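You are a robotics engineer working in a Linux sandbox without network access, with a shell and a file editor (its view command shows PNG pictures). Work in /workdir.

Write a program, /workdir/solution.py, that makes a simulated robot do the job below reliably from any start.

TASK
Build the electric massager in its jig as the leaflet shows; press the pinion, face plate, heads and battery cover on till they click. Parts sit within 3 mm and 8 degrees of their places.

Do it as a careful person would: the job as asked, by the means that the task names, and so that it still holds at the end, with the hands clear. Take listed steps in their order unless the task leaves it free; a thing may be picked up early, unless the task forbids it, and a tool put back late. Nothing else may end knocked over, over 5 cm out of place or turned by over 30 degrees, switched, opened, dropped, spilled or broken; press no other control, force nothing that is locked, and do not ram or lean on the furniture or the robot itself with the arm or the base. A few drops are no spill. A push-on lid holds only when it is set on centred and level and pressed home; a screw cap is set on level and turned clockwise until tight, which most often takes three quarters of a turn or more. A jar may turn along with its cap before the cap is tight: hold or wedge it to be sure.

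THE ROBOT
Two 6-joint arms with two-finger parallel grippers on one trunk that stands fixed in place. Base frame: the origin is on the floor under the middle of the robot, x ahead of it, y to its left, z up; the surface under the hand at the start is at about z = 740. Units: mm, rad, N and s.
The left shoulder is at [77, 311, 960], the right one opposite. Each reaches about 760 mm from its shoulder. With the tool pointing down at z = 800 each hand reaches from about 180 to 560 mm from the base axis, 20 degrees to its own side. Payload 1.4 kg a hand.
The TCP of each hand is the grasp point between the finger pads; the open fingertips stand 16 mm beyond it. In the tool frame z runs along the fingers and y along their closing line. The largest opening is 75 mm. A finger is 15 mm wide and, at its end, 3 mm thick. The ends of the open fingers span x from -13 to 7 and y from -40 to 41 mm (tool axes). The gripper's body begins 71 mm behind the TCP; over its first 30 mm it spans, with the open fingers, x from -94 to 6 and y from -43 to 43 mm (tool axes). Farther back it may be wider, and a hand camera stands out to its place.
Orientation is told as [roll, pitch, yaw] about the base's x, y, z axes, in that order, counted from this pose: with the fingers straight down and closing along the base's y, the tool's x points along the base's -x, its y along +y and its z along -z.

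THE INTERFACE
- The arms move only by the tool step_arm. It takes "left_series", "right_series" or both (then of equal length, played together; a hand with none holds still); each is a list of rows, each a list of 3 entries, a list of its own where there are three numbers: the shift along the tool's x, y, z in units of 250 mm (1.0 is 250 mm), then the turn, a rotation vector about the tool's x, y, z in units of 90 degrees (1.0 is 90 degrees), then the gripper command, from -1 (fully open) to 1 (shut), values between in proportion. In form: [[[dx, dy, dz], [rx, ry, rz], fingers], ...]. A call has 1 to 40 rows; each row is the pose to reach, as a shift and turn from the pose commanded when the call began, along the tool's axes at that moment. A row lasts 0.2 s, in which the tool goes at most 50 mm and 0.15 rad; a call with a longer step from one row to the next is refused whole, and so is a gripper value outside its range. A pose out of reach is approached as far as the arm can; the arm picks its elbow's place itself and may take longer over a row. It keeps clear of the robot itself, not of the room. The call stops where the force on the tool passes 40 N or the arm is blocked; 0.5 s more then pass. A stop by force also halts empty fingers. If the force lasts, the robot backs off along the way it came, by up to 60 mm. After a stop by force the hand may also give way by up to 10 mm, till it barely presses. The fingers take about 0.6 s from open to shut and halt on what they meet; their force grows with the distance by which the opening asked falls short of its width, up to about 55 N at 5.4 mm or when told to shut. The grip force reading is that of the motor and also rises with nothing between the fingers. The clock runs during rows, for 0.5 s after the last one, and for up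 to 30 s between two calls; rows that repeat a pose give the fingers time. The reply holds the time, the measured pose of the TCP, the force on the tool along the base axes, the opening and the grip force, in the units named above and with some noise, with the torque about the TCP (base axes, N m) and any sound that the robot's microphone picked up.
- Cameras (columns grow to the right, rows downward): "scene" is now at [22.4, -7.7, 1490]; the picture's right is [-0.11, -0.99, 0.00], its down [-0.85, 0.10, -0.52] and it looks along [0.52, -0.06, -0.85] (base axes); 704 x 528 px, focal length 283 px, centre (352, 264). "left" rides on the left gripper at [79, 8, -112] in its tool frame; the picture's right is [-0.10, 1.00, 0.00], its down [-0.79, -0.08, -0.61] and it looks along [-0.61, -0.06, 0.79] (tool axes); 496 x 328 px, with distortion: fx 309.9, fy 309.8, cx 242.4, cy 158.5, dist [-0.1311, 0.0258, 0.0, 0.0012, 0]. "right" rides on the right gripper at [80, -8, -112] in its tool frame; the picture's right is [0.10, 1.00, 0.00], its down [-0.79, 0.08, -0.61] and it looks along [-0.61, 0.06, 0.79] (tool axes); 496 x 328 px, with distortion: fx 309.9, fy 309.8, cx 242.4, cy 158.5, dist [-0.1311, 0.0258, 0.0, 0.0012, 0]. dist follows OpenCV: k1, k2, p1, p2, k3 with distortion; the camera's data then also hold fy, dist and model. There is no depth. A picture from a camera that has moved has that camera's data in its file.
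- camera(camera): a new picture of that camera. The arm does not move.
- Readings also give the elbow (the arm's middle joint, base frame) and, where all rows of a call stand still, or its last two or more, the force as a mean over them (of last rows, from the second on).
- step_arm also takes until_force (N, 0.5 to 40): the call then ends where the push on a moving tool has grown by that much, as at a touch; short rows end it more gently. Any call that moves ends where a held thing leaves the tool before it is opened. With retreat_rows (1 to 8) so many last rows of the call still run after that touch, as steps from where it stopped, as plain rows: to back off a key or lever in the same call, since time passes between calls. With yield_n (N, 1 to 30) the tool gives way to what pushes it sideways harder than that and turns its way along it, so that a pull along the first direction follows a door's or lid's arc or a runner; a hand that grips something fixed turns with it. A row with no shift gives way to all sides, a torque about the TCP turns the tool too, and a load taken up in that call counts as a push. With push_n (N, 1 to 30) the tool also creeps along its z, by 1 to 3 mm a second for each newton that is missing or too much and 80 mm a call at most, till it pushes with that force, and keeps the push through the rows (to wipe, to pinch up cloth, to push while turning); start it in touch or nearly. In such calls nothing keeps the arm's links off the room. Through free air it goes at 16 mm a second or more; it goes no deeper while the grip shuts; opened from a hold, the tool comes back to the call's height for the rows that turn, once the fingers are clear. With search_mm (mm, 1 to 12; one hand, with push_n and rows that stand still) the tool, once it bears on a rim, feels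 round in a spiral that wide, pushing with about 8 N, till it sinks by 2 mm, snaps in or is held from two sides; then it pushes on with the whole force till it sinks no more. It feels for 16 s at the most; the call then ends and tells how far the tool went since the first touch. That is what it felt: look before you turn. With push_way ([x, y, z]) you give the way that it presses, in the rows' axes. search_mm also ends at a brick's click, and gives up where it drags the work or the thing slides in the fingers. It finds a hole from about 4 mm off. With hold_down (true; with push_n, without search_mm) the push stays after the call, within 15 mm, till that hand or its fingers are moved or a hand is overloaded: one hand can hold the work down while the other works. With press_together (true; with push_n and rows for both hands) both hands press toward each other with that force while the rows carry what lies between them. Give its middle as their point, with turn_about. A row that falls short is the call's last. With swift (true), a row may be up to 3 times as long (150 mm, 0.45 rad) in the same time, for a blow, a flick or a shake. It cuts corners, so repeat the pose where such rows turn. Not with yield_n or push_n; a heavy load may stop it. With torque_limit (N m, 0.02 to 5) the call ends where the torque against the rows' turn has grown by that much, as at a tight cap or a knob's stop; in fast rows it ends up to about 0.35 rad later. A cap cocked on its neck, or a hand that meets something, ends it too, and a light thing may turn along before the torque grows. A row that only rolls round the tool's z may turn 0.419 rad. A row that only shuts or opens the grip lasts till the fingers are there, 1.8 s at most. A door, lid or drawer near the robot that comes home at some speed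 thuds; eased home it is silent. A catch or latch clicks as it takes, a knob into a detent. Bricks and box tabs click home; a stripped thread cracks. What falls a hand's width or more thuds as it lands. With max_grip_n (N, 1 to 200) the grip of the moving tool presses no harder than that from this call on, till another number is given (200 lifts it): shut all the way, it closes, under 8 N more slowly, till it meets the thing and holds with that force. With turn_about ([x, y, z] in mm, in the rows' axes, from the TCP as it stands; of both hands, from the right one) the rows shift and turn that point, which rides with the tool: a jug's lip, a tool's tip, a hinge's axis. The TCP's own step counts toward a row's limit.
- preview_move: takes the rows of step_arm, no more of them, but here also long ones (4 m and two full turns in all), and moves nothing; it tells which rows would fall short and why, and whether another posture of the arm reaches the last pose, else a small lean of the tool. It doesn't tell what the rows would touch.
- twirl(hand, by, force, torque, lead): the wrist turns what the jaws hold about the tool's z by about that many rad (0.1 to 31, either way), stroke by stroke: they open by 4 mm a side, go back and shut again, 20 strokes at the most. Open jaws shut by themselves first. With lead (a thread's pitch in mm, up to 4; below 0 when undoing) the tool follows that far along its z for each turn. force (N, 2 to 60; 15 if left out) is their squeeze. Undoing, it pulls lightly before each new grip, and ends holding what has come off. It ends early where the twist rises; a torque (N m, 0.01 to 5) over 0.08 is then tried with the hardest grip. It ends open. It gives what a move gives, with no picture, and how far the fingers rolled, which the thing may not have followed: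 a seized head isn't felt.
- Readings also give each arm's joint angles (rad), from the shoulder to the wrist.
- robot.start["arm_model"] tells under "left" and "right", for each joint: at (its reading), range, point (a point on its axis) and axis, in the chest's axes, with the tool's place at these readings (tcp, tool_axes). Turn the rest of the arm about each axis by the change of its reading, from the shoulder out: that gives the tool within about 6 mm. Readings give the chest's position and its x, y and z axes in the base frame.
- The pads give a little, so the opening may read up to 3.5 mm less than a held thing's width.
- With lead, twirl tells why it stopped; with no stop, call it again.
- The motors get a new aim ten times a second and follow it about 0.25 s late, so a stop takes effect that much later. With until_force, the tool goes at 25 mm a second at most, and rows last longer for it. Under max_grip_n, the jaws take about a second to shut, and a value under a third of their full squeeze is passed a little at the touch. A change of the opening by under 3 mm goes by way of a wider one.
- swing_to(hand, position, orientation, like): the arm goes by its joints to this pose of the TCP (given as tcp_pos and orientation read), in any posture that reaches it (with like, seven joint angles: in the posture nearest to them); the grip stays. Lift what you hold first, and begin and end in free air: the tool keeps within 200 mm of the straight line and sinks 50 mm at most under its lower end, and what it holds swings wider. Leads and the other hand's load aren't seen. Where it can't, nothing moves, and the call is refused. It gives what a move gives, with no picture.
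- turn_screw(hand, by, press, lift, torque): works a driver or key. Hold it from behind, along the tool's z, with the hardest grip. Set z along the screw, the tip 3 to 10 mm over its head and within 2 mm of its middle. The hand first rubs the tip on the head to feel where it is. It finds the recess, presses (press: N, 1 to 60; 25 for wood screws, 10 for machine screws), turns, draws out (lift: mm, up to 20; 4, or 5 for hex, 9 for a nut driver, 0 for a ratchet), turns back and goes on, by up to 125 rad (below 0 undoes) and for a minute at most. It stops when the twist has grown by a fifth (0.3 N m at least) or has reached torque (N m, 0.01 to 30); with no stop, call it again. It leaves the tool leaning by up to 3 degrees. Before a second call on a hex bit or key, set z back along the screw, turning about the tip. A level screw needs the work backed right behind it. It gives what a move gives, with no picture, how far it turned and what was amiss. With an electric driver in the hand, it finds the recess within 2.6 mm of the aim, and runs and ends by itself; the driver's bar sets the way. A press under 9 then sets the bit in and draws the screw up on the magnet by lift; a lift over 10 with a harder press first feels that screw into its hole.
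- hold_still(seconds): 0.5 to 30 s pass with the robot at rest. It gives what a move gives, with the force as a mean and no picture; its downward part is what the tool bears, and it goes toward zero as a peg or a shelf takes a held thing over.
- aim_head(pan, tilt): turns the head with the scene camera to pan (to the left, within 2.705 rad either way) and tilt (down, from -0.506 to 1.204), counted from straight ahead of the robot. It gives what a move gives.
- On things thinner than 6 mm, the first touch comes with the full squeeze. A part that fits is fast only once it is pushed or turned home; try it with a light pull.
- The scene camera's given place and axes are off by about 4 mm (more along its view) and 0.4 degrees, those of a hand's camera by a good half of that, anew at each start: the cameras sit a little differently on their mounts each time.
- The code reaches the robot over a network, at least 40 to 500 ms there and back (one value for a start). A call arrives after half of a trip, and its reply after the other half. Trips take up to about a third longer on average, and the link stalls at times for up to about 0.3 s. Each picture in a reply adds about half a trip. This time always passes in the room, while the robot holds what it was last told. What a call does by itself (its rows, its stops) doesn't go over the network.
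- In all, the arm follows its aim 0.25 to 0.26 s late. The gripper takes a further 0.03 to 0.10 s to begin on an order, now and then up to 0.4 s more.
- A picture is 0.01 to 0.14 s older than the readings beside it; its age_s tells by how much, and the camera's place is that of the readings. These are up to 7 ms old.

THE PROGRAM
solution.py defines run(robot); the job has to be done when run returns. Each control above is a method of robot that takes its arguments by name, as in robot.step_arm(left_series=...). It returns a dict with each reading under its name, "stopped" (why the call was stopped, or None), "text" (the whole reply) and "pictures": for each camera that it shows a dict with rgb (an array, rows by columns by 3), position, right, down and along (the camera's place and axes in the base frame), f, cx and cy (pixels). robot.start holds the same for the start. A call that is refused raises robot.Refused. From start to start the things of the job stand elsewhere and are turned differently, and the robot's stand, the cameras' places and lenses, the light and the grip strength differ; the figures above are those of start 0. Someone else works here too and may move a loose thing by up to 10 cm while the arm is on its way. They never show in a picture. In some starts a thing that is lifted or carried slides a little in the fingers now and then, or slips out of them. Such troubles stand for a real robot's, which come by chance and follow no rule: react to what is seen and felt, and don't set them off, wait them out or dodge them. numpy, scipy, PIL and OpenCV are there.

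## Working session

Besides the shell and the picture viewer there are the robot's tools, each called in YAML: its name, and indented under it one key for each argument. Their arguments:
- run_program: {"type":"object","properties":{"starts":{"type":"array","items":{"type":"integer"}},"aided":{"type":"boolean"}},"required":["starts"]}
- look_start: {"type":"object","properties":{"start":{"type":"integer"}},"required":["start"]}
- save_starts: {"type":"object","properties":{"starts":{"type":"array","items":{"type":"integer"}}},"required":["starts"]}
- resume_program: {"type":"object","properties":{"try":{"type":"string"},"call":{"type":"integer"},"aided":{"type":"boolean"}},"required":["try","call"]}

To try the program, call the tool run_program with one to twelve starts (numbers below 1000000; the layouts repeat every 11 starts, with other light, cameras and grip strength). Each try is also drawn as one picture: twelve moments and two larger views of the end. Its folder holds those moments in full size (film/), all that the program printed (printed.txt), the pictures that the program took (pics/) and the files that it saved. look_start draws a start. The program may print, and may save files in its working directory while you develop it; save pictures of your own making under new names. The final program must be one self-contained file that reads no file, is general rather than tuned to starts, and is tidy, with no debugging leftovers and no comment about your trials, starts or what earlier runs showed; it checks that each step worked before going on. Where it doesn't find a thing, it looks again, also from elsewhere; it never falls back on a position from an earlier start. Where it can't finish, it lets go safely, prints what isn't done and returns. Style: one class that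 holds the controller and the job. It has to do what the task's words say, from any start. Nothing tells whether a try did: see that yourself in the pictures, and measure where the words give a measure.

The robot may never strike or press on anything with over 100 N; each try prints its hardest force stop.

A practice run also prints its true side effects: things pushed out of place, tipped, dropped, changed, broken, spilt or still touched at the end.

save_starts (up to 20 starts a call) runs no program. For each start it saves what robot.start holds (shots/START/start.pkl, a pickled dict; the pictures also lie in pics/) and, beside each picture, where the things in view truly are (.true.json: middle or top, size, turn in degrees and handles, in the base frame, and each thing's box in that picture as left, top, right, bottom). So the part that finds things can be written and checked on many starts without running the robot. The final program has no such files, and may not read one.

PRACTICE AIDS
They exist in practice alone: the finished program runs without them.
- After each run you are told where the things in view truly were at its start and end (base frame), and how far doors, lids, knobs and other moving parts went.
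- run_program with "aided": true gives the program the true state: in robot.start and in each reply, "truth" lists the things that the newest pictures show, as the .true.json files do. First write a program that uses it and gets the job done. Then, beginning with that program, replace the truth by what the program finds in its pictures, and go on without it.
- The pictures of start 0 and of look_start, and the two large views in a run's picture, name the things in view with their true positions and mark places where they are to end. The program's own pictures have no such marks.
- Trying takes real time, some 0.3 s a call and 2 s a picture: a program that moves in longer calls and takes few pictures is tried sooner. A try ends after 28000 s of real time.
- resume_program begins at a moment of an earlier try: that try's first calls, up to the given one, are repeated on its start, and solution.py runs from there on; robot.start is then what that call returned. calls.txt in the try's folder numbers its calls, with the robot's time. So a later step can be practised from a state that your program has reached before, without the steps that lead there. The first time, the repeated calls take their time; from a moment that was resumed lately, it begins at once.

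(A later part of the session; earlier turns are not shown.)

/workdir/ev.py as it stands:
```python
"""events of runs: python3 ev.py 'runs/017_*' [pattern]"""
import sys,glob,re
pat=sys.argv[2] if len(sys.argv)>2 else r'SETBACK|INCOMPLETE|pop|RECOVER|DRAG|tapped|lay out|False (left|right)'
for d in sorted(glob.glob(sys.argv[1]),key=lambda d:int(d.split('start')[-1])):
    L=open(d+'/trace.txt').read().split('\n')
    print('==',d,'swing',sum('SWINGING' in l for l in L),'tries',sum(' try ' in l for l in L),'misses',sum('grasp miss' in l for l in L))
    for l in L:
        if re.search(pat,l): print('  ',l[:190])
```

run_program:
  starts: [123,134,145,114,115,116,117,118,119,120,121,122]

```text
start 123: the program ran to its end; ended at 953 s after 426 calls; force stops 0; side effects: none; picture: runs/036_start123/film.png
truly, at the start (base frame, mm): small motor middle [524.0, 222.0, 760.0], turned -76.0 degrees; nylon gear middle [736.0, 376.0, 753.0], turned 104.0 degrees; nylon gear middle [587.0, 309.0, 753.0], turned 170.0 degrees; nylon gear middle [385.0, 62.0, 753.0], turned -16.0 degrees; nylon gear middle [441.0, 270.0, 753.0], turned -8.0 degrees; battery pack middle [509.0, -53.0, 749.0], turned -65.0 degrees; brass pinion middle [699.0, 185.0, 746.0], turned -21.0 degrees; face plate middle [650.0, -95.0, 749.0], turned 134.0 degrees; massage head middle [382.0, -15.0, 752.0], turned -8.0 degrees; massage head middle [546.0, -152.0, 752.0], turned 136.0 degrees; massage head middle [479.0, -120.0, 752.0], turned 33.0 degrees; massage head middle [464.0, 4.0, 752.0], turned 166.0 degrees; battery cover middle [496.0, -286.0, 751.0], turned 23.0 degrees; massager housing middle [590.0, 86.0, 775.0], turned -90.0 degrees
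truly, at the end (base frame, mm): battery pack middle [590.0, 47.0, 787.0], turned -90.0 degrees; switch module middle [590.0, 24.0, 787.0], turned 90.0 degrees; face plate middle [590.0, 113.0, 806.0], turned -90.0 degrees; massage head middle [608.0, 96.0, 818.0], turned 3.0 degrees; massage head middle [572.0, 95.0, 818.0], turned 156.0 degrees; massage head middle [572.0, 132.0, 818.0], turned 54.0 degrees; massage head middle [608.0, 131.0, 818.0], turned -142.0 degrees; battery cover middle [590.0, 36.0, 789.0], turned 91.0 degrees
The massager is built.
calls 426 real 1681 cpu 99

start 134: the program ran to its end; ended at 815 s after 378 calls; force stops 0; side effects: none; picture: runs/036_start134/film.png
truly, at the start (base frame, mm): small motor middle [524.0, 223.0, 760.0], turned -76.0 degrees; nylon gear middle [736.0, 376.0, 753.0], turned 104.0 degrees; nylon gear middle [587.0, 309.0, 753.0], turned 170.0 degrees; nylon gear middle [385.0, 62.0, 753.0], turned -16.0 degrees; nylon gear middle [441.0, 270.0, 753.0], turned -8.0 degrees; battery pack middle [509.0, -53.0, 749.0], turned -65.0 degrees; brass pinion middle [699.0, 185.0, 746.0], turned -21.0 degrees; face plate middle [650.0, -94.0, 749.0], turned 134.0 degrees; massage head middle [382.0, -15.0, 752.0], turned -8.0 degrees; massage head middle [546.0, -152.0, 752.0], turned 136.0 degrees; massage head middle [479.0, -120.0, 752.0], turned 33.0 degrees; massage head middle [464.0, 4.0, 752.0], turned 166.0 degrees; battery cover middle [496.0, -286.0, 751.0], turned 23.0 degrees; massager housing middle [590.0, 86.0, 775.0], turned -90.0 degrees
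truly, at the end (base frame, mm): battery pack middle [590.0, 47.0, 787.0], turned -90.0 degrees; switch module middle [591.0, 24.0, 787.0], turned 90.0 degrees; face plate middle [590.0, 113.0, 806.0], turned 0.0 degrees; massage head middle [572.0, 131.0, 819.0], turned -38.0 degrees; massage head middle [572.0, 95.0, 818.0], turned 146.0 degrees; massage head middle [608.0, 96.0, 818.0], turned 74.0 degrees; massage head middle [608.0, 131.0, 818.0], turned 166.0 degrees; battery cover middle [590.0, 36.0, 789.0], turned 90.0 degrees
The massager is built.
calls 378 real 1451 cpu 74

start 145: the program ran to its end; ended at 806 s after 377 calls; force stops 0; side effects: none; picture: runs/036_start145/film.png
truly, at the start (base frame, mm): small motor middle [524.0, 222.0, 760.0], turned -76.0 degrees; nylon gear middle [736.0, 376.0, 753.0], turned 104.0 degrees; nylon gear middle [587.0, 309.0, 753.0], turned 170.0 degrees; nylon gear middle [385.0, 62.0, 753.0], turned -16.0 degrees; nylon gear middle [441.0, 270.0, 753.0], turned -8.0 degrees; battery pack middle [509.0, -53.0, 749.0], turned -65.0 degrees; brass pinion middle [699.0, 185.0, 746.0], turned -21.0 degrees; face plate middle [650.0, -95.0, 749.0], turned 134.0 degrees; massage head middle [382.0, -15.0, 752.0], turned -8.0 degrees; massage head middle [546.0, -152.0, 752.0], turned 136.0 degrees; massage head middle [479.0, -120.0, 752.0], turned 33.0 degrees; massage head middle [464.0, 4.0, 752.0], turned 166.0 degrees; battery cover middle [496.0, -286.0, 751.0], turned 23.0 degrees; massager housing middle [590.0, 86.0, 775.0], turned -90.0 degrees
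truly, at the end (base frame, mm): battery pack middle [590.0, 47.0, 787.0], turned -90.0 degrees; switch module middle [590.0, 24.0, 787.0], turned 90.0 degrees; face plate middle [590.0, 113.0, 806.0], turned 0.0 degrees; massage head middle [608.0, 95.0, 818.0], turned 23.0 degrees; massage head middle [572.0, 95.0, 818.0], turned -173.0 degrees; massage head middle [572.0, 131.0, 818.0], turned 35.0 degrees; massage head middle [608.0, 131.0, 818.0], turned 147.0 degrees; battery cover middle [590.0, 36.0, 789.0], turned 90.0 degrees
The massager is built.
calls 377 real 1550 cpu 74

start 114: the program ran to its end; ended at 780 s after 372 calls; force stops 0; side effects: none; picture: runs/036_start114/film.png
truly, at the start (base frame, mm): small motor middle [661.0, 34.0, 760.0], turned 110.0 degrees; nylon gear middle [526.0, -151.0, 753.0], turned 8.0 degrees; nylon gear middle [539.0, 29.0, 753.0], turned 129.0 degrees; nylon gear middle [301.0, -253.0, 753.0], turned 154.0 degrees; nylon gear middle [451.0, 124.0, 753.0], turned -122.0 degrees; battery pack middle [353.0, -26.0, 749.0], turned -113.0 degrees; switch module middle [678.0, -50.0, 749.0], turned -155.0 degrees; brass pinion middle [354.0, -242.0, 746.0], turned -124.0 degrees; face plate middle [520.0, -546.0, 749.0], turned 175.0 degrees; massage head middle [440.0, -162.0, 752.0], turned -147.0 degrees; massage head middle [383.0, -194.0, 752.0], turned -61.0 degrees; massage head middle [584.0, -346.0, 752.0], turned -75.0 degrees; massage head middle [360.0, -631.0, 752.0], turned -20.0 degrees; battery cover middle [546.0, -659.0, 751.0], turned 122.0 degrees; massager housing middle [440.0, -314.0, 775.0], turned -90.0 degrees; scrap tray middle [410.0, 635.0, 760.0], turned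 -90.0 degrees
truly, at the end (base frame, mm): small motor middle [440.0, -284.0, 776.0], turned -45.0 degrees; nylon gear middle [458.0, -266.0, 800.0], turned 57.0 degrees; nylon gear middle [421.0, -302.0, 800.0], turned 129.0 degrees; nylon gear middle [458.0, -302.0, 800.0], turned 153.0 degrees; battery pack middle [440.0, -350.0, 787.0], turned -90.0 degrees; switch module middle [439.0, -373.0, 787.0], turned -91.0 degrees; brass pinion middle [440.0, -284.0, 793.0], turned -178.0 degrees; face plate middle [440.0, -284.0, 806.0], turned 89.0 degrees; massage head middle [458.0, -302.0, 818.0], turned 93.0 degrees; massage head middle [421.0, -302.0, 819.0], turned -75.0 degrees; massage head middle [458.0, -267.0, 818.0], turned -85.0 degrees; massage head middle [422.0, -266.0, 818.0], turned -2.0 degrees; battery cover middle [440.0, -361.0, 789.0], turned -90.0 degrees; massager housing middle [440.0, -313.0, 775.0], turned -90.0 degrees
The massager is built.
calls 372 real 1457 cpu 75

start 115: the program ran to its end; ended at 735 s after 333 calls; force stops 0; side effects: none; picture: runs/036_start115/film.png
truly, at the start (base frame, mm): small motor middle [339.0, 237.0, 760.0], turned 174.0 degrees; nylon gear middle [582.0, 188.0, 753.0], turned -72.0 degrees; nylon gear middle [403.0, 51.0, 753.0], turned 41.0 degrees; nylon gear middle [562.0, 114.0, 753.0], turned 101.0 degrees; nylon gear middle [635.0, 249.0, 753.0], turned -180.0 degrees; battery pack middle [410.0, 196.0, 749.0], turned -165.0 degrees; switch module middle [563.0, 391.0, 749.0], turned 147.0 degrees; brass pinion middle [529.0, 293.0, 746.0], turned -64.0 degrees; face plate middle [381.0, -118.0, 749.0], turned 149.0 degrees; massage head middle [428.0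, -398.0, 752.0], turned 8.0 degrees; massage head middle [580.0, -362.0, 752.0], turned -9.0 degrees; massage head middle [463.0, -295.0, 752.0], turned 98.0 degrees; massage head middle [462.0, 60.0, 752.0], turned -50.0 degrees; battery cover middle [394.0, -273.0, 751.0], turned -102.0 degrees; massager housing middle [540.0, -64.0, 775.0], turned -90.0 degrees
truly, at the end (base frame, mm): switch module middle [541.0, -124.0, 787.0], turned -90.0 degrees; face plate middle [541.0, -35.0, 806.0], turned 90.0 degrees; massage head middle [523.0, -53.0, 819.0], turned -1.0 degrees; massage head middle [559.0, -17.0, 818.0], turned 92.0 degrees; massage head middle [523.0, -17.0, 819.0], turned 149.0 degrees; massage head middle [559.0, -53.0, 818.0], turned -40.0 degrees; battery cover middle [540.0, -112.0, 789.0], turned -90.0 degrees
The massager is built.
calls 333 real 1412 cpu 61

start 116: the program ran to its end; ended at 782 s after 346 calls; force stops 0; side effects: none; picture: runs/036_start116/film.png
truly, at the start (base frame, mm): small motor middle [570.0, 105.0, 760.0], turned -58.0 degrees; nylon gear middle [673.0, 39.0, 753.0], turned 91.0 degrees; nylon gear middle [593.0, 249.0, 753.0], turned 11.0 degrees; nylon gear middle [505.0, 370.0, 753.0], turned -166.0 degrees; nylon gear middle [431.0, 111.0, 753.0], turned -163.0 degrees; battery pack middle [635.0, -26.0, 749.0], turned -60.0 degrees; switch module middle [460.0, 180.0, 749.0], turned -151.0 degrees; brass pinion middle [672.0, 178.0, 746.0], turned 81.0 degrees; face plate middle [362.0, -289.0, 749.0], turned 102.0 degrees; massage head middle [461.0, 13.0, 752.0], turned 169.0 degrees; massage head middle [442.0, -87.0, 752.0], turned 102.0 degrees; massage head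 middle [647.0, -110.0, 752.0], turned 104.0 degrees; massage head middle [549.0, -227.0, 752.0], turned -70.0 degrees; battery cover middle [380.0, -398.0, 751.0], turned -156.0 degrees; massager housing middle [540.0, -64.0, 775.0], turned -90.0 degrees
truly, at the end (base frame, mm): nylon gear middle [523.0, -52.0, 800.0], turned 79.0 degrees; nylon gear middle [559.0, -53.0, 800.0], turned 0.0 degrees; nylon gear middle [524.0, -17.0, 800.0], turned -118.0 degrees; battery pack middle [540.0, -101.0, 787.0], turned 89.0 degrees; face plate middle [541.0, -35.0, 806.0], turned 179.0 degrees; massage head middle [559.0, -53.0, 818.0], turned 118.0 degrees; massage head middle [559.0, -17.0, 818.0], turned 92.0 degrees; massage head middle [523.0, -53.0, 818.0], turned 134.0 degrees; massage head middle [523.0, -17.0, 818.0], turned -130.0 degrees; battery cover middle [540.0, -112.0, 789.0], turned -91.0 degrees
The massager is built.
calls 346 real 1367 cpu 84

start 117: the program ran to its end; ended at 733 s after 316 calls; force stops 0; side effects: none; picture: runs/036_start117/film.png
truly, at the start (base frame, mm): small motor middle [381.0, 58.0, 760.0], turned -34.0 degrees; nylon gear middle [598.0, 112.0, 753.0], turned 113.0 degrees; nylon gear middle [474.0, 88.0, 753.0], turned -77.0 degrees; nylon gear middle [476.0, 305.0, 753.0], turned 115.0 degrees; nylon gear middle [410.0, 116.0, 753.0], turned -48.0 degrees; battery pack middle [406.0, -38.0, 749.0], turned 118.0 degrees; switch module middle [503.0, 1.0, 749.0], turned -116.0 degrees; brass pinion middle [595.0, -2.0, 746.0], turned -50.0 degrees; face plate middle [422.0, -191.0, 749.0], turned 88.0 degrees; massage head middle [563.0, -239.0, 752.0], turned -51.0 degrees;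 massage head middle [527.0, -532.0, 752.0], turned -117.0 degrees; massage head middle [589.0, -339.0, 752.0], turned 64.0 degrees; massage head middle [523.0, -375.0, 752.0], turned -10.0 degrees; battery cover middle [371.0, -494.0, 751.0], turned -96.0 degrees
truly, at the end (base frame, mm): nylon gear middle [523.0, -67.0, 800.0], turned 103.0 degrees; nylon gear middle [558.0, -103.0, 800.0], turned -86.0 degrees; nylon gear middle [523.0, -103.0, 800.0], turned 35.0 degrees; nylon gear middle [559.0, -67.0, 800.0], turned -59.0 degrees; brass pinion middle [541.0, -86.0, 793.0], turned -81.0 degrees; face plate middle [540.0, -85.0, 806.0], turned 90.0 degrees; massage head middle [559.0, -67.0, 818.0], turned -51.0 degrees; massage head middle [523.0, -103.0, 818.0], turned -98.0 degrees; massage head middle [558.0, -103.0, 818.0], turned 94.0 degrees; massage head middle [523.0, -67.0, 818.0], turned -19.0 degrees; battery cover middle [540.0, -162.0, 789.0], turned 89.0 degrees
The massager is built.
calls 316 real 1362 cpu 67

start 118: the program ran to its end; ended at 855 s after 361 calls; force stops 0; side effects: none; picture: runs/036_start118/film.png
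truly, at the start (base frame, mm): small motor middle [339.0, 141.0, 760.0], turned 173.0 degrees; nylon gear middle [367.0, 283.0, 753.0], turned 111.0 degrees; nylon gear middle [459.0, 206.0, 753.0], turned -37.0 degrees; nylon gear middle [454.0, 116.0, 753.0], turned -1.0 degrees; nylon gear middle [652.0, 97.0, 753.0], turned 83.0 degrees; battery pack middle [621.0, 326.0, 749.0], turned -87.0 degrees; switch module middle [540.0, 232.0, 749.0], turned 44.0 degrees; brass pinion middle [453.0, -60.0, 746.0], turned 170.0 degrees; face plate middle [601.0, -199.0, 749.0], turned -102.0 degrees; massage head middle [672.0, -72.0, 752.0], turned 72.0 degrees; massage head middle [408.0, -307.0, 752.0], turned -95.0 degrees; massage head middle [632.0, -3.0, 752.0], turned -174.0 degrees; massage head middle [393.0, 136.0, 752.0], turned -121.0 degrees; battery cover middle [384.0, -140.0, 751.0], turned -135.0 degrees; massager housing middle [540.0, 36.0, 775.0], turned -90.0 degrees
truly, at the end (base frame, mm): battery pack middle [540.0, -1.0, 787.0], turned -91.0 degrees; face plate middle [541.0, 65.0, 806.0], turned -91.0 degrees; massage head middle [523.0, 83.0, 818.0], turned 142.0 degrees; massage head middle [558.0, 47.0, 818.0], turned -84.0 degrees; massage head middle [523.0, 47.0, 818.0], turned -163.0 degrees; massage head middle [558.0, 83.0, 818.0], turned -121.0 degrees; battery cover middle [540.0, -12.0, 789.0], turned -90.0 degrees
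The massager is built.
calls 361 real 1501 cpu 77

start 119: the program ran to its end; ended at 934 s after 383 calls; force stops 0; side effects: none; picture: runs/036_start119/film.png
truly, at the start (base frame, mm): small motor middle [483.0, 294.0, 760.0], turned 92.0 degrees; nylon gear middle [557.0, 368.0, 753.0], turned 163.0 degrees; nylon gear middle [295.0, 185.0, 753.0], turned -8.0 degrees; nylon gear middle [434.0, 351.0, 753.0], turned 157.0 degrees; nylon gear middle [352.0, 270.0, 753.0], turned 120.0 degrees; battery pack middle [287.0, 116.0, 749.0], turned -1.0 degrees; switch module middle [302.0, 428.0, 749.0], turned -28.0 degrees; brass pinion middle [408.0, 198.0, 746.0], turned -176.0 degrees; face plate middle [551.0, -83.0, 749.0], turned 174.0 degrees; massage head middle [360.0, 124.0, 752.0], turned 118.0 degrees; massage head middle [324.0, 42.0, 752.0], turned -30.0 degrees; massage head middle [572.0, 148.0, 752.0], turned 173.0 degrees; massage head middle [562.0, -183.0, 752.0], turned 162.0 degrees; battery cover middle [569.0, -296.0, 751.0], turned -75.0 degrees; massager housing middle [490.0, 86.0, 775.0], turned -90.0 degrees
truly, at the end (base frame, mm): battery pack middle [491.0, 50.0, 787.0], turned 90.0 degrees; switch module middle [490.0, 27.0, 787.0], turned -89.0 degrees; face plate middle [490.0, 115.0, 806.0], turned 180.0 degrees; massage head middle [508.0, 98.0, 818.0], turned 170.0 degrees; massage head middle [508.0, 134.0, 818.0], turned 70.0 degrees; massage head middle [472.0, 133.0, 818.0], turned 124.0 degrees; massage head middle [473.0, 98.0, 818.0], turned 162.0 degrees; battery cover middle [490.0, 38.0, 789.0], turned 90.0 degrees; massager housing middle [490.0, 87.0, 775.0], turned -90.0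 degrees
The massager is built.
calls 383 real 1737 cpu 171

start 120: the program ran to its end; ended at 749 s after 329 calls; force stops 0; side effects: none; picture: runs/036_start120/film.png
truly, at the start (base frame, mm): small motor middle [303.0, 247.0, 760.0], turned 115.0 degrees; nylon gear middle [584.0, 251.0, 753.0], turned -109.0 degrees; nylon gear middle [675.0, 473.0, 753.0], turned 14.0 degrees; nylon gear middle [334.0, 313.0, 753.0], turned -177.0 degrees; nylon gear middle [523.0, 301.0, 753.0], turned -131.0 degrees; battery pack middle [583.0, 141.0, 749.0], turned 178.0 degrees; switch module middle [404.0, 394.0, 749.0], turned -150.0 degrees; brass pinion middle [579.0, 350.0, 746.0], turned -142.0 degrees; face plate middle [497.0, -78.0, 749.0], turned -175.0 degrees; massage head middle [375.0, 188.0, 752.0], turned -137.0 degrees; massage head middle [396.0, -48.0, 752.0], turned -164.0 degrees; massage head middle [428.0, 205.0, 752.0], turned 114.0 degrees; massage head middle [404.0, -241.0, 752.0], turned -167.0 degrees; battery cover middle [474.0, -220.0, 751.0], turned 13.0 degrees; massager housing middle [490.0, 86.0, 775.0], turned -90.0 degrees
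truly, at the end (base frame, mm): battery pack middle [491.0, 49.0, 787.0], turned -90.0 degrees; switch module middle [491.0, 26.0, 787.0], turned -90.0 degrees; face plate middle [491.0, 115.0, 806.0], turned 180.0 degrees; massage head middle [509.0, 97.0, 818.0], turned -175.0 degrees; massage head middle [509.0, 133.0, 818.0], turned -93.0 degrees; massage head middle [473.0, 133.0, 819.0], turned 115.0 degrees; massage head middle [473.0, 97.0, 818.0], turned -176.0 degrees; battery cover middle [490.0, 38.0, 789.0], turned 90.0 degrees; massager housing middle [491.0, 87.0, 775.0], turned -90.0 degrees
The massager is built.
calls 329 real 1457 cpu 75

start 121: the program ran to its end; ended at 778 s after 362 calls; force stops 0; side effects: none; picture: runs/036_start121/film.png
truly, at the start (base frame, mm): small motor middle [628.0, 167.0, 760.0], turned -177.0 degrees; nylon gear middle [495.0, 313.0, 753.0], turned 103.0 degrees; nylon gear middle [556.0, 179.0, 753.0], turned 162.0 degrees; nylon gear middle [383.0, 51.0, 753.0], turned 90.0 degrees; nylon gear middle [503.0, 389.0, 753.0], turned -75.0 degrees; battery pack middle [462.0, 242.0, 749.0], turned 163.0 degrees; switch module middle [430.0, 409.0, 749.0], turned 44.0 degrees; brass pinion middle [632.0, 309.0, 746.0], turned -24.0 degrees; face plate middle [581.0, -172.0, 749.0], turned -36.0 degrees; massage head middle [546.0, -290.0, 752.0], turned 109.0 degrees; massage head middle [330.0, -326.0, 752.0], turned 51.0 degrees; massage head middle [354.0, -263.0, 752.0], turned 100.0 degrees; massage head middle [602.0, -304.0, 752.0], turned -68.0 degrees; battery cover middle [413.0, -169.0, 751.0], turned -2.0 degrees; massager housing middle [540.0, -14.0, 775.0], turned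 -90.0 degrees
truly, at the end (base frame, mm): battery pack middle [540.0, -52.0, 787.0], turned -85.0 degrees; switch module middle [540.0, -75.0, 787.0], turned -90.0 degrees; face plate middle [541.0, 15.0, 806.0], turned -1.0 degrees; massage head middle [559.0, 32.0, 818.0], turned 179.0 degrees; massage head middle [523.0, -3.0, 818.0], turned 32.0 degrees; massage head middle [559.0, -4.0, 818.0], turned 92.0 degrees; massage head middle [523.0, 32.0, 818.0], turned -58.0 degrees; battery cover middle [540.0, -62.0, 789.0], turned 90.0 degrees
The massager is built.
calls 362 real 1455 cpu 61

start 122: the program ran to its end; ended at 744 s after 339 calls; force stops 0; side effects: none; picture: runs/036_start122/film.png
truly, at the start (base frame, mm): small motor middle [406.0, -184.0, 760.0], turned 175.0 degrees; nylon gear middle [456.0, -37.0, 753.0], turned -66.0 degrees; nylon gear middle [701.0, 357.0, 753.0], turned -75.0 degrees; nylon gear middle [560.0, -174.0, 753.0], turned -28.0 degrees; nylon gear middle [554.0, 330.0, 753.0], turned -123.0 degrees; battery pack middle [619.0, 259.0, 749.0], turned 28.0 degrees; switch module middle [455.0, 57.0, 749.0], turned 99.0 degrees; brass pinion middle [648.0, -20.0, 746.0], turned -29.0 degrees; face plate middle [687.0, -244.0, 749.0], turned 80.0 degrees; massage head middle [435.0, -111.0, 752.0], turned -164.0 degrees; massage head middle [398.0, 38.0, 752.0], turned 78.0 degrees; massage head middle [499.0, -127.0, 752.0], turned -148.0 degrees; massage head middle [469.0, -239.0, 752.0], turned -167.0 degrees; battery cover middle [503.0, -360.0, 751.0], turned -51.0 degrees; massager housing middle [540.0, -14.0, 775.0], turned -90.0 degrees
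truly, at the end (base frame, mm): battery pack middle [540.0, -51.0, 787.0], turned 90.0 degrees; switch module middle [540.0, -75.0, 787.0], turned 89.0 degrees; face plate middle [540.0, 14.0, 806.0], turned 90.0 degrees; massage head middle [558.0, 32.0, 818.0], turned -134.0 degrees; massage head middle [558.0, -4.0, 818.0], turned 98.0 degrees; massage head middle [522.0, 32.0, 818.0], turned 101.0 degrees; massage head middle [522.0, -4.0, 818.0], turned 178.0 degrees; battery cover middle [540.0, -63.0, 789.0], turned 90.0 degrees
The massager is built.
calls 339 real 1369 cpu 73
```

```bash
cd /workdir && python3 ev.py 'runs/036_*' 'SETBACK|INCOMPLETE|pop|RECOVER|DRAG|FALLEN|found 1[0-3]|PLAN battery True.* 18 ' 2>/dev/null | cut -c1-200
```

```text
== runs/036_start114 swing 10 tries 17 misses 27
== runs/036_start115 swing 2 tries 16 misses 21
   297 t660 SETBACK the battery cover isn't where it was 
   305 t677 SETBACK the cover lies the other way round 
== runs/036_start116 swing 0 tries 15 misses 28
   165 t408 SETBACK the hand doesn't get to the gear 
== runs/036_start117 swing 12 tries 15 misses 21
== runs/036_start118 swing 2 tries 15 misses 24
   132 t312 SETBACK the gear isn't where it was 
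== runs/036_start119 swing 6 tries 14 misses 28
   302 t715 INCOMPLETE stopped in row 23 (right hand): the held thing left the tool; the commanded pose is now the measured one 0.00  | heard: thud / stopped in row 23 (right hand): the held th
   302 t715 SETBACK the battery cover slipped out 
   302 t715 RECOVER battery cover 0.00 54.8 [516.7 -148.2 898.5] 
   309 t725 FALLEN battery cover [610.5 -97.1 760.8] [-0.08 0.03 -1.00] 
   311 t739 SETBACK the battery cover isn't where it was 
   317 t753 FALLEN battery cover [514.5 -116.2 761.0] [-0.04 -0.00 -1.00] 
   355 t880 INCOMPLETE None 53.4  | right hand out of reach, approached as far as the arm can: row 1 (row 1: the arm would meet the robot's body; short by 3.0 mm and 0.0 rad) / the right wrist 
   356 t880 INCOMPLETE None 53.4  | right hand out of reach, approached as far as the arm can: row 1 (row 1: the arm would meet the robot's body; short by 6.0 mm and 0.0 rad) / the right wrist 
   357 t881 INCOMPLETE None 53.4  | right hand out of reach, approached as far as the arm can: row 1 (row 1: the arm would meet the robot's body; short by 5.0 mm and 0.0 rad)
   358 t882 INCOMPLETE None 53.4  | right hand out of reach, approached as far as the arm can: row 1 (row 1: the arm would meet the robot's body; short by 5.0 mm and 0.0 rad)
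   359 t883 INCOMPLETE None 53.4  | right hand out of reach, approached as far as the arm can: row 1 (row 1: the arm would meet the robot's body; short by 5.0 mm and 0.0 rad)
== runs/036_start120 swing 3 tries 16 misses 25
   273 t617 SETBACK the battery isn't gripped well 
== runs/036_start121 swing 9 tries 17 misses 27
   285 t621 SETBACK the battery isn't where it was 
== runs/036_start122 swing 12 tries 15 misses 19
   267 t603 SETBACK the battery isn't where it was 
   272 t611 SETBACK the battery isn't where it was 
== runs/036_start123 swing 3 tries 16 misses 30
    69 t204 INCOMPLETE stopped in row 9 (left hand): the held thing left the tool; the commanded pose is now the measured one 0.00  | stopped in row 9 (left hand): the held thing left the tool;
    69 t204 SETBACK the motor slipped out 
    69 t204 RECOVER motor 0.00 22.3 [529.0 218.8 880.3] 
   117 t300 SETBACK the gear isn't where it was 
   371 t826 PLAN battery True left 18 [35.0 35.0] 398 [15.0 2.8] 1.1 [390.1 0.58] [591.6 49.3] [0.00 0.00] 
   410 t917 INCOMPLETE stopped in row 5 (right hand): the arm was blocked; the commanded pose is now the measured one 52.8  | stops so far: 1 / stopped in row 5 (right hand): the arm was blocke
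== runs/036_start134 swing 0 tries 14 misses 26
    65 t165 SETBACK the pinion isn't where it was 
   340 t723 PLAN battery True left 18 [35.0 35.0] 395 [15.0 2.8] 1.1 [390.1 0.05] [590.3 44.8] [0.00 0.00] 
== runs/036_start145 swing 6 tries 14 misses 28
   340 t717 PLAN battery True left 18 [35.0 35.0] 413 [15.0 2.8] 1.1 [390.5 -0.62] [591.4 49.0] [0.00 0.00] 
```

```bash
cd /workdir && python3 ev.py runs/036_start121 '.' | awk '$1>=283' | cut -c1-170 | head -60; echo; python3 ev.py runs/036_start123 '.' | awk '$1>=395' | cut -c1-260 | head -50
```

```text
== runs/036_start121 swing 9 tries 17 misses 27
   285 t621 sight battery 0.01 0.48 100 [9.9 6.1 11.5 -0.00 0.00 0.15] 
   285 t621 SETBACK the battery isn't where it was 
   290 t630 new battery [384.8 288.0] 0.90 False [] 
   290 t630 PLAN battery False left 42 [25.0 25.0] False [13.4 14.4] 2.8 [384.8 288.0] [370.0 0.00] [0.00 0.00] 
   292 t636 sight battery 0.85 0.33 100 [-0.61 -0.76 0.65 -0.03 0.05 0.58] 
   294 t640 sight battery 0.82 0.21 100 [0.06 -2.2 -0.40 -0.07 -0.03 -0.10] 
   294 t640 grasp miss [0.90 -1.3 -0.76 -0.04 -0.15 0.05] 
   295 t641 gripped 40.6 54.7 
   298 t650 set down [369.9 -0.79 740.5] 740.8 [-1.3 0.90 3.6] 
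   302 t655 sight battery 0.88 0.33 100 [1.6 1.2 2.4 -0.09 -0.06 -0.19] 
   302 t655 PLAN battery True right 42 [35.0 35.0] 255 [15.0 6.5] 2.5 [371.5 0.50] [541.0 -52.8] [0.00 0.00] 
   305 t667 sight battery 0.76 0.33 100 [-1.8 -1.0 -0.64 -0.01 -0.03 0.54] 
   307 t670 sight battery 0.68 0.21 100 [1.9 -0.74 -0.43 -0.02 -0.02 0.25] 
   307 t670 grasp miss [1.6 0.15 1.6 0.12 0.03 0.35] 
   308 t672 gripped 40.6 55.1 
   310 t680 held 0.80 0.75 [0.04 -1.2 0.44 -0.96 -0.01 -0.04] [-0.02 -1.3 0.39 -0.28 -0.11 0.07] 
   310 t680 align [2.0 -2.5 19.0 -1.4 -0.11 0.35] [0.00 0.00 0.00] 
   312 t684 SWINGING [1.4 0.73 -0.18 -0.17 -0.03 0.06] 
   313 t684 held 0.82 0.77 [0.02 -1.4 0.49 -0.63 -0.07 0.03] [-0.07 -0.80 0.26 -0.26 -0.08 0.03] 
   313 t684 align [1.4 -1.3 8.9 -0.04 -0.21 -0.40] [0.00 0.00 0.00] 
   313 t684 try [-0.62 -0.32 0.00] [0.00 0.00 0.00] 
   314 t688 lowered [1.8 0.65 4.4] [-1.4 -0.20 2.1] 
   315 t689 urged [3.9 1.7 3.9] [0.30 -1.1 3.9] 
   316 t690 pressed [3.9 0.90 3.5] [-1.3 -0.10 4.0] 4 
   317 t690 held 0.84 0.82 [0.03 -1.1 0.34 -0.59 -0.07 0.02] [-0.03 -0.43 0.18 -0.13 -0.13 0.06] 
   317 t690 align [5.1 0.23 5.0 0.31 -0.98 0.21] [0.04 -1.4 1.1] 
   318 t692 try [-2.1 0.35 0.00] [0.00 0.00 0.00] 
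   319 t695 lowered [-0.66 0.16 2.4] [1.7 -0.50 3.4] 
   320 t696 home [-0.56 0.21 2.1] [0.90 0.10 4.9] 
   321 t700 jiggled [-0.47 0.20 1.8] [0.60 -1.0 6.6] 
   322 t701 pressed [-0.28 -0.81 1.2] [-3.3 -1.7 4.8] 4 
   322 t701 release 8.0 
   326 t705 SWINGING [1.4 0.76 0.13 -0.13 -0.10 0.08] 
   327 t705 rests at [-0.36 -0.60 0.85 0.07 -0.09 -0.53] 0.74 
   327 t705 PLAN battery cover True right 56 [35.0 35.0] 164 [15.0 8.7] 2.8 [412.5 -174.2] [540.9 -63.8] [0.00 0.00] 
   329 t712 sight battery cover 0.81 0.33 138 [-0.20 3.5 1.6 -0.15 0.04 0.24] 
   331 t716 sight battery cover 0.76 0.21 165 [-0.60 0.45 0.42 0.09 0.00 0.31] 
   331 t716 grasp miss [-1.4 0.14 0.80 0.20 -0.31 0.40] 
   332 t717 gripped 54.9 55.3 
   334 t724 held 0.83 0.83 [-0.00 -0.03 0.01 -0.00 -0.00 -0.00] [-0.05 -0.24 0.30 0.02 0.08 -0.01] 
   334 t724 align [2.9 0.79 36.5 -0.17 -0.53 -0.16] [0.00 0.00 0.00] 
   336 t727 held 0.85 0.85 [-0.01 -0.04 0.02 -0.01 0.03 0.01] [-0.04 -0.29 0.29 -0.09 0.08 -0.06] 
   336 t727 align [3.1 -0.48 24.6 -0.56 -0.24 -0.05] [0.00 0.00 0.00] 
   338 t730 held 0.85 0.85 [-0.00 -0.03 0.01 -0.01 0.02 -0.01] [-0.04 -0.21 0.28 -0.00 0.11 -0.07] 
   338 t730 align [0.78 0.25 26.0 -0.06 -0.24 0.51] [0.00 0.00 0.00] 
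   338 t730 try [-0.63 -0.31 0.00] [0.00 0.00 0.00] 
   339 t736 lowered [1.6 0.31 6.6] [0.20 -0.20 5.2] 
   340 t737 urged [1.8 0.21 6.5] [1.1 -0.40 7.0] 
   341 t738 pressed [1.5 -1.2 5.4] [-2.1 -0.50 7.5] 6 
   342 t739 pressed [1.6 -2.3 4.4] [3.0 0.80 12.4] 10 
   343 t741 pressed [0.62 -3.1 2.9] [-0.50 0.30 15.3] 14 
   344 t742 eased [1.6 -1.5 6.4] [-2.7 -1.0 3.7] 
   345 t742 held 0.78 0.78 [-0.00 -0.01 -0.00 -0.01 0.03 -0.01] [-0.04 0.02 0.17 -0.25 0.15 -0.01] 
   345 t742 align [3.1 3.6 5.0 0.55 0.13 -0.20] [-0.05 1.6 -1.2] 
   346 t744 try [-2.4 -2.5 0.00] [0.00 0.00 0.00] 
   347 t749 lowered [-1.1 -0.00 6.1] [0.40 -0.70 4.0] 
   348 t750 urged [-0.70 0.06 5.7] [0.90 -0.50 3.7] 
   349 t752 pressed [-1.2 -0.28 4.1] [-0.50 -0.20 7.2] 6 
   350 t753 pressed [-1.9 0.19 0.70] [-2.9 -2.7 10.3] 10 

== runs/036_start123 swing 3 tries 16 misses 30
   395 t887 sight battery cover 0.89 0.21 165 [0.32 -2.6 0.25 -0.10 0.33 -0.25] 
   395 t887 grasp miss [2.4 -2.0 2.6 0.12 -0.48 -0.49] 
   397 t890 SWINGING [0.30 -1.3 0.74 0.01 -0.03 -0.01] 
   398 t890 sight battery cover 0.90 0.21 165 [-1.2 -0.84 -0.19 -0.13 0.02 1.5] 
   398 t890 grasp miss [-2.3 0.18 -1.0 -0.09 -0.10 1.3] 
   399 t892 gripped 52.8 57.9 
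   401 t898 held 0.66 0.66 [0.18 0.02 -0.04 0.01 -0.08 -0.04] [0.48 0.04 0.17 -0.45 -0.25 0.61] 
   401 t898 align [3.3 1.7 38.6 0.45 -0.76 0.65] [0.00 0.00 0.00] 
   403 t901 held 0.65 0.63 [0.16 -0.01 -0.02 -0.24 -0.01 0.36] [0.36 -0.02 0.10 -0.29 -0.28 0.49] 
   403 t901 align [1.7 4.0 27.6 0.74 -0.16 0.00] [0.00 0.00 0.00] 
   405 t905 held 0.68 0.67 [0.11 0.01 -0.03 -0.09 -0.02 0.26] [0.15 -0.06 0.11 -0.37 -0.23 0.46] 
   405 t905 align [-0.25 -1.4 21.0 0.12 0.46 -0.90] [0.00 0.00 0.00] 
   405 t905 try [-0.59 -0.38 0.00] [0.00 0.00 0.00] 
   406 t911 lowered [1.9 0.48 4.0] [0.20 1.3 1.0] 
   407 t912 urged [2.7 1.2 3.9] [0.50 1.1 3.0] 
   408 t914 pressed [2.4 2.3 1.7] [-0.80 0.10 7.2] 6 
   409 t915 pressed [1.0 2.8 -0.40] [0.30 0.00 10.3] 10 
   410 t917 INCOMPLETE stopped in row 5 (right hand): the arm was blocked; the commanded pose is now the measured one 52.8  | stops so far: 1 / stopped in row 5 (right hand): the arm was blocke
   410 t917 pressed [3.3 3.3 4.6] [0.00 0.20 -0.60] 14 
   411 t919 eased [2.0 4.7 3.2] [2.1 1.1 5.0] 
   412 t919 held 0.75 0.66 [0.31 -0.03 0.04 -0.42 0.26 0.27] [0.68 0.08 0.22 -0.26 0.57 0.22] 
   412 t919 align [6.5 2.2 5.0 0.01 -0.37 -0.47] [0.92 0.04 -0.67] 
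   413 t920 try [-3.9 -1.2 0.00] [0.00 0.00 0.00] 
   414 t922 SYNC before right [5.3 -16.7 8.7 -20.4 12.8 -2.5] 
   415 t923 SYNC after True [4.2 -18.2 14.4 -22.1 7.0 -2.2]  | stops so far: 1
   417 t931 lowered [4.3 8.6 26.0] [0.10 1.2 4.4] 
   418 t931 held 0.68 0.67 [-0.01 0.00 0.01 -0.10 -0.01 0.11] [0.08 -0.03 0.19 -0.55 -0.21 0.45] 
   418 t931 align [2.2 11.9 26.5 1.3 -3.6 1.8] [0.90 0.07 -0.67] 
   419 t932 try [-4.0 -4.0 0.00] [0.00 0.00 0.00] 
   420 t938 lowered [-3.5 -0.64 7.1] [-1.0 1.1 0.40] 
   421 t940 urged [-2.2 0.48 5.1] [0.00 -0.50 0.40] 
   422 t941 HEARD snap 
   422 t941 pressed [-2.9 2.6 -1.6] [-0.10 -1.6 3.6] 6 
   422 t941 release 2.3 
```

```bash
cd /workdir && ls runs/036_start121 runs/036_start121/film | head -40; ls runs/036_start121/pics | tail -8; cat rp.py
```

```text
runs/036_start121:
calls.txt
film
film.png
ov
pics
printed.txt
rec.pkl
solution.py
trace.txt

runs/036_start121/film:
00_0s.png
01_18s.png
02_63s.png
03_100s.png
04_134s.png
05_175s.png
06_248s.png
07_306s.png
08_381s.png
09_484s.png
10_670s.png
11_778s.png
382_right.json
382_right.png
384_right.json
384_right.png
391_right.json
391_right.png
400_right.json
400_right.png
"""helpers: picture of record n"""
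from devwrap import *
def recs(folder): return list(records(folder))
def pic(R,n):
    while R[n][0]!='camera': n+=1
    name,kw,r=R[n];return r['pictures'][kw['camera']]
def show(folder,ns,cols=3,path='/workdir/v/m.png',scale=1.0,crop=(0,0,704,528)):
    import mont
    R=recs(folder);ims=[]
    for n in ns:
        im=np.ascontiguousarray(np.asarray(pic(R,n)['rgb'],np.uint8)[::-1,::-1,::-1][crop[1]:crop[3],crop[0]:crop[2]]);cv2.putText(im,str(n),(3,14),0,0.5,(0,255,255),1);ims.append(cv2.resize(im,None,fx=scale,fy=scale))
    mont.mont(ims,path,cols,flip=False)
if __name__=='__main__':
    z=sys.argv[1]=='-z';a=sys.argv[1+z:]
    show(a[0],[int(x) for x in a[1:]],*((4,'/workdir/v/m.png',1.6,(140,128,360,328)) if z else ()))
```

```bash
cd /workdir && python3 rp.py -z runs/036_start121 326 334 338 345
```

```text
(no output)
```

View /workdir/v/m.png

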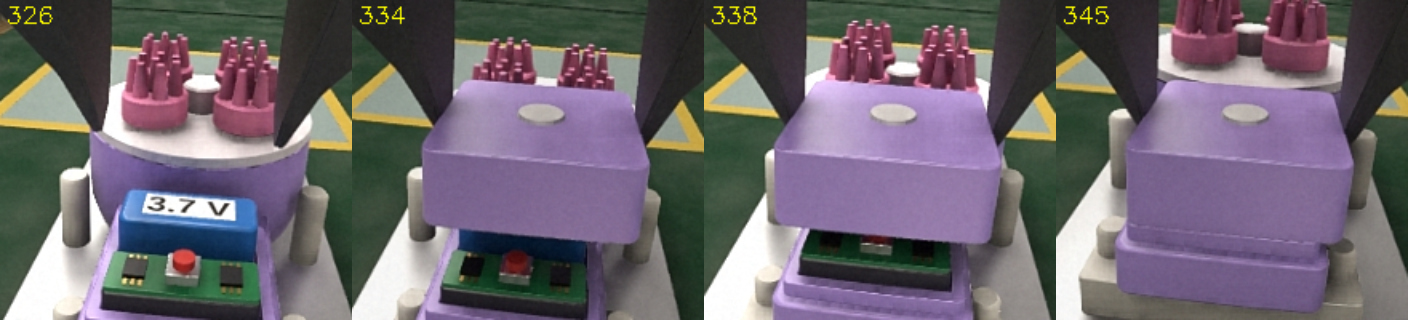

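View /workdir/runs/036_start121/film.png

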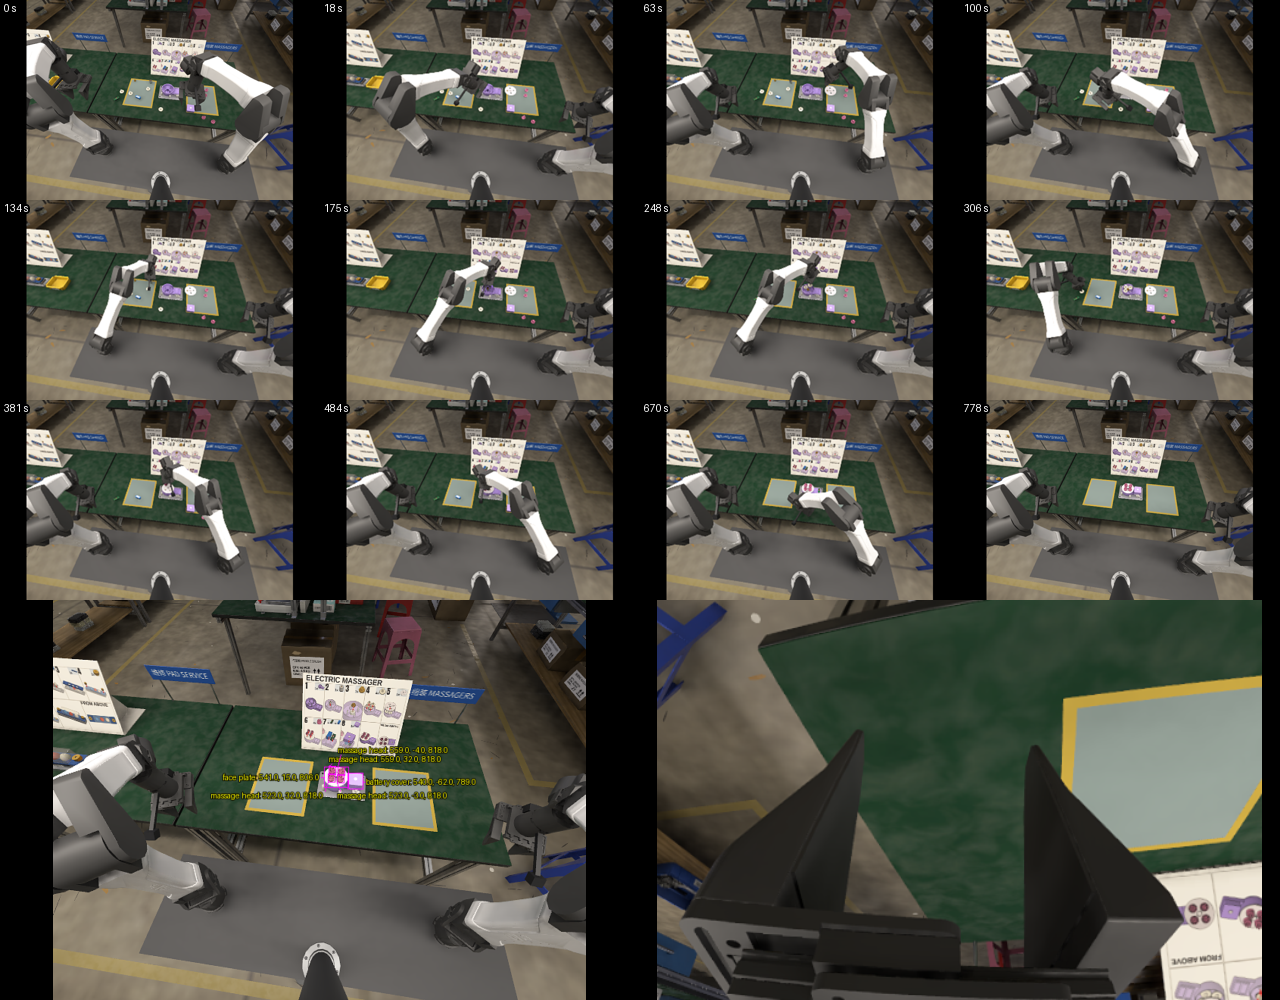

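```bash
cd /workdir && python3 ev.py runs/036_start119 '.' | awk '$1>=296' | grep -v -E "odd|SWING|sight|held" | cut -c1-220 | head -70
```

```text
== runs/036_start119 swing 6 tries 14 misses 28
   298 t704 grasp miss [-0.46 0.69 -3.3 -0.31 0.30 -0.09] 
   300 t708 grasp miss [1.5 1.1 -0.19 0.00 -0.25 0.02] 
   301 t710 gripped 54.8 58.7 
   302 t715 HEARD thud 
   302 t715 SETBACK the battery cover slipped out 
   302 t715 RECOVER battery cover 0.00 54.8 [516.7 -148.2 898.5] 
   306 t722 SYNC before right [1.2 20.5 -51.8 22.5 0.21 -2.7] 
   307 t723 SYNC after True [0.38 -12.7 8.0 -13.8 2.3 0.17]  | 
   309 t725 FALLEN battery cover [610.5 -97.1 760.8] [-0.08 0.03 -1.00] 
   309 t725 PLAN battery cover False right 56 [36.0 36.0] False [7.8 8.8] 2.3 [608.1 -97.0] [310.0 40.0] [180.0 180.0] 
   311 t739 SETBACK the battery cover isn't where it was 
   317 t753 FALLEN battery cover [514.5 -116.2 761.0] [-0.04 -0.00 -1.00] 
   317 t753 PLAN battery cover False right 54 [48.0 42.0] False [7.4 14.7] 2.1 [513.2 -116.4] [515.0 -126.6] [180.0 90.0] 
   321 t777 grasp miss [-3.0 0.78 -1.0 0.17 0.38 -0.68] 
   323 t780 grasp miss [-1.3 -1.6 -0.07 -0.06 -0.04 1.8] 
   324 t782 gripped 53.1 58.3 
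   329 t798 set down [517.0 -125.5 766.6] 738.6 [-6.7 -0.40 3.3] 
   333 t802 PLAN battery cover False right 54 [23.2 22.0] False [15.0 15.0] 2.4 [515.1 -127.4] [310.0 40.0] [88.9 90.0] 
   337 t824 grasp miss [-1.6 0.09 0.87 0.16 0.19 0.50] 
   338 t826 gripped 53.1 57.9 
   342 t842 set down [310.2 40.5 771.2] 742.7 [-0.20 1.5 3.2] 
   346 t847 PLAN battery cover False right 54 [42.5 40.0] False [15.0 10.0] 2.4 [308.1 41.3] [313.5 33.9] [90.5 8.0] 
   351 t867 grasp miss [0.77 0.24 -0.20 0.24 -0.43 -0.20] 
   352 t869 gripped 53.4 58.4 
   355 t880 INCOMPLETE None 53.4  | right hand out of reach, approached as far as the arm can: row 1 (row 1: the arm would meet the robot's body; short by 3.0 mm and 0.0 rad) / the right wrist 
   356 t880 INCOMPLETE None 53.4  | right hand out of reach, approached as far as the arm can: row 1 (row 1: the arm would meet the robot's body; short by 6.0 mm and 0.0 rad) / the right wrist 
   357 t881 INCOMPLETE None 53.4  | right hand out of reach, approached as far as the arm can: row 1 (row 1: the arm would meet the robot's body; short by 5.0 mm and 0.0 rad)
   358 t882 INCOMPLETE None 53.4  | right hand out of reach, approached as far as the arm can: row 1 (row 1: the arm would meet the robot's body; short by 5.0 mm and 0.0 rad)
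   359 t883 INCOMPLETE None 53.4  | right hand out of reach, approached as far as the arm can: row 1 (row 1: the arm would meet the robot's body; short by 5.0 mm and 0.0 rad)
   359 t883 set down [317.4 37.3 757.5] 752.5 [-1.1 -2.1 2.8] 
   363 t888 PLAN battery cover True right 56 [40.0 40.0] 158 [15.0 8.7] 2.3 [314.3 36.1] [489.2 39.9] [0.00 0.00] 
   364 t892 SYNC before right [-0.99 -44.8 -23.3 32.3 -7.1 5.9] 
   365 t892 SYNC after True [1.0 -13.7 -12.7 11.4 -3.7 4.8]  | 
   369 t903 grasp miss [4.3 -0.10 4.0 0.42 -0.44 0.14] 
   371 t906 grasp miss [1.1 -1.4 1.1 -0.04 -0.10 -0.16] 
   372 t908 gripped 54.8 58.4 
   374 t912 align [-4.8 -1.7 32.4 -0.60 0.57 0.12] [0.00 0.00 0.00] 
   377 t916 align [0.37 0.99 27.4 0.02 -0.25 -0.15] [0.00 0.00 0.00] 
   377 t916 try [-0.55 -0.43 0.00] [0.00 0.00 0.00] 
   378 t922 HEARD snap 
   378 t922 lowered [-0.64 -0.90 1.2] [0.00 -0.90 2.3] 
   379 t923 pressed [-0.98 -1.4 -0.37] [-2.3 -2.7 7.9] 6 
   379 t923 release 8.0 
```

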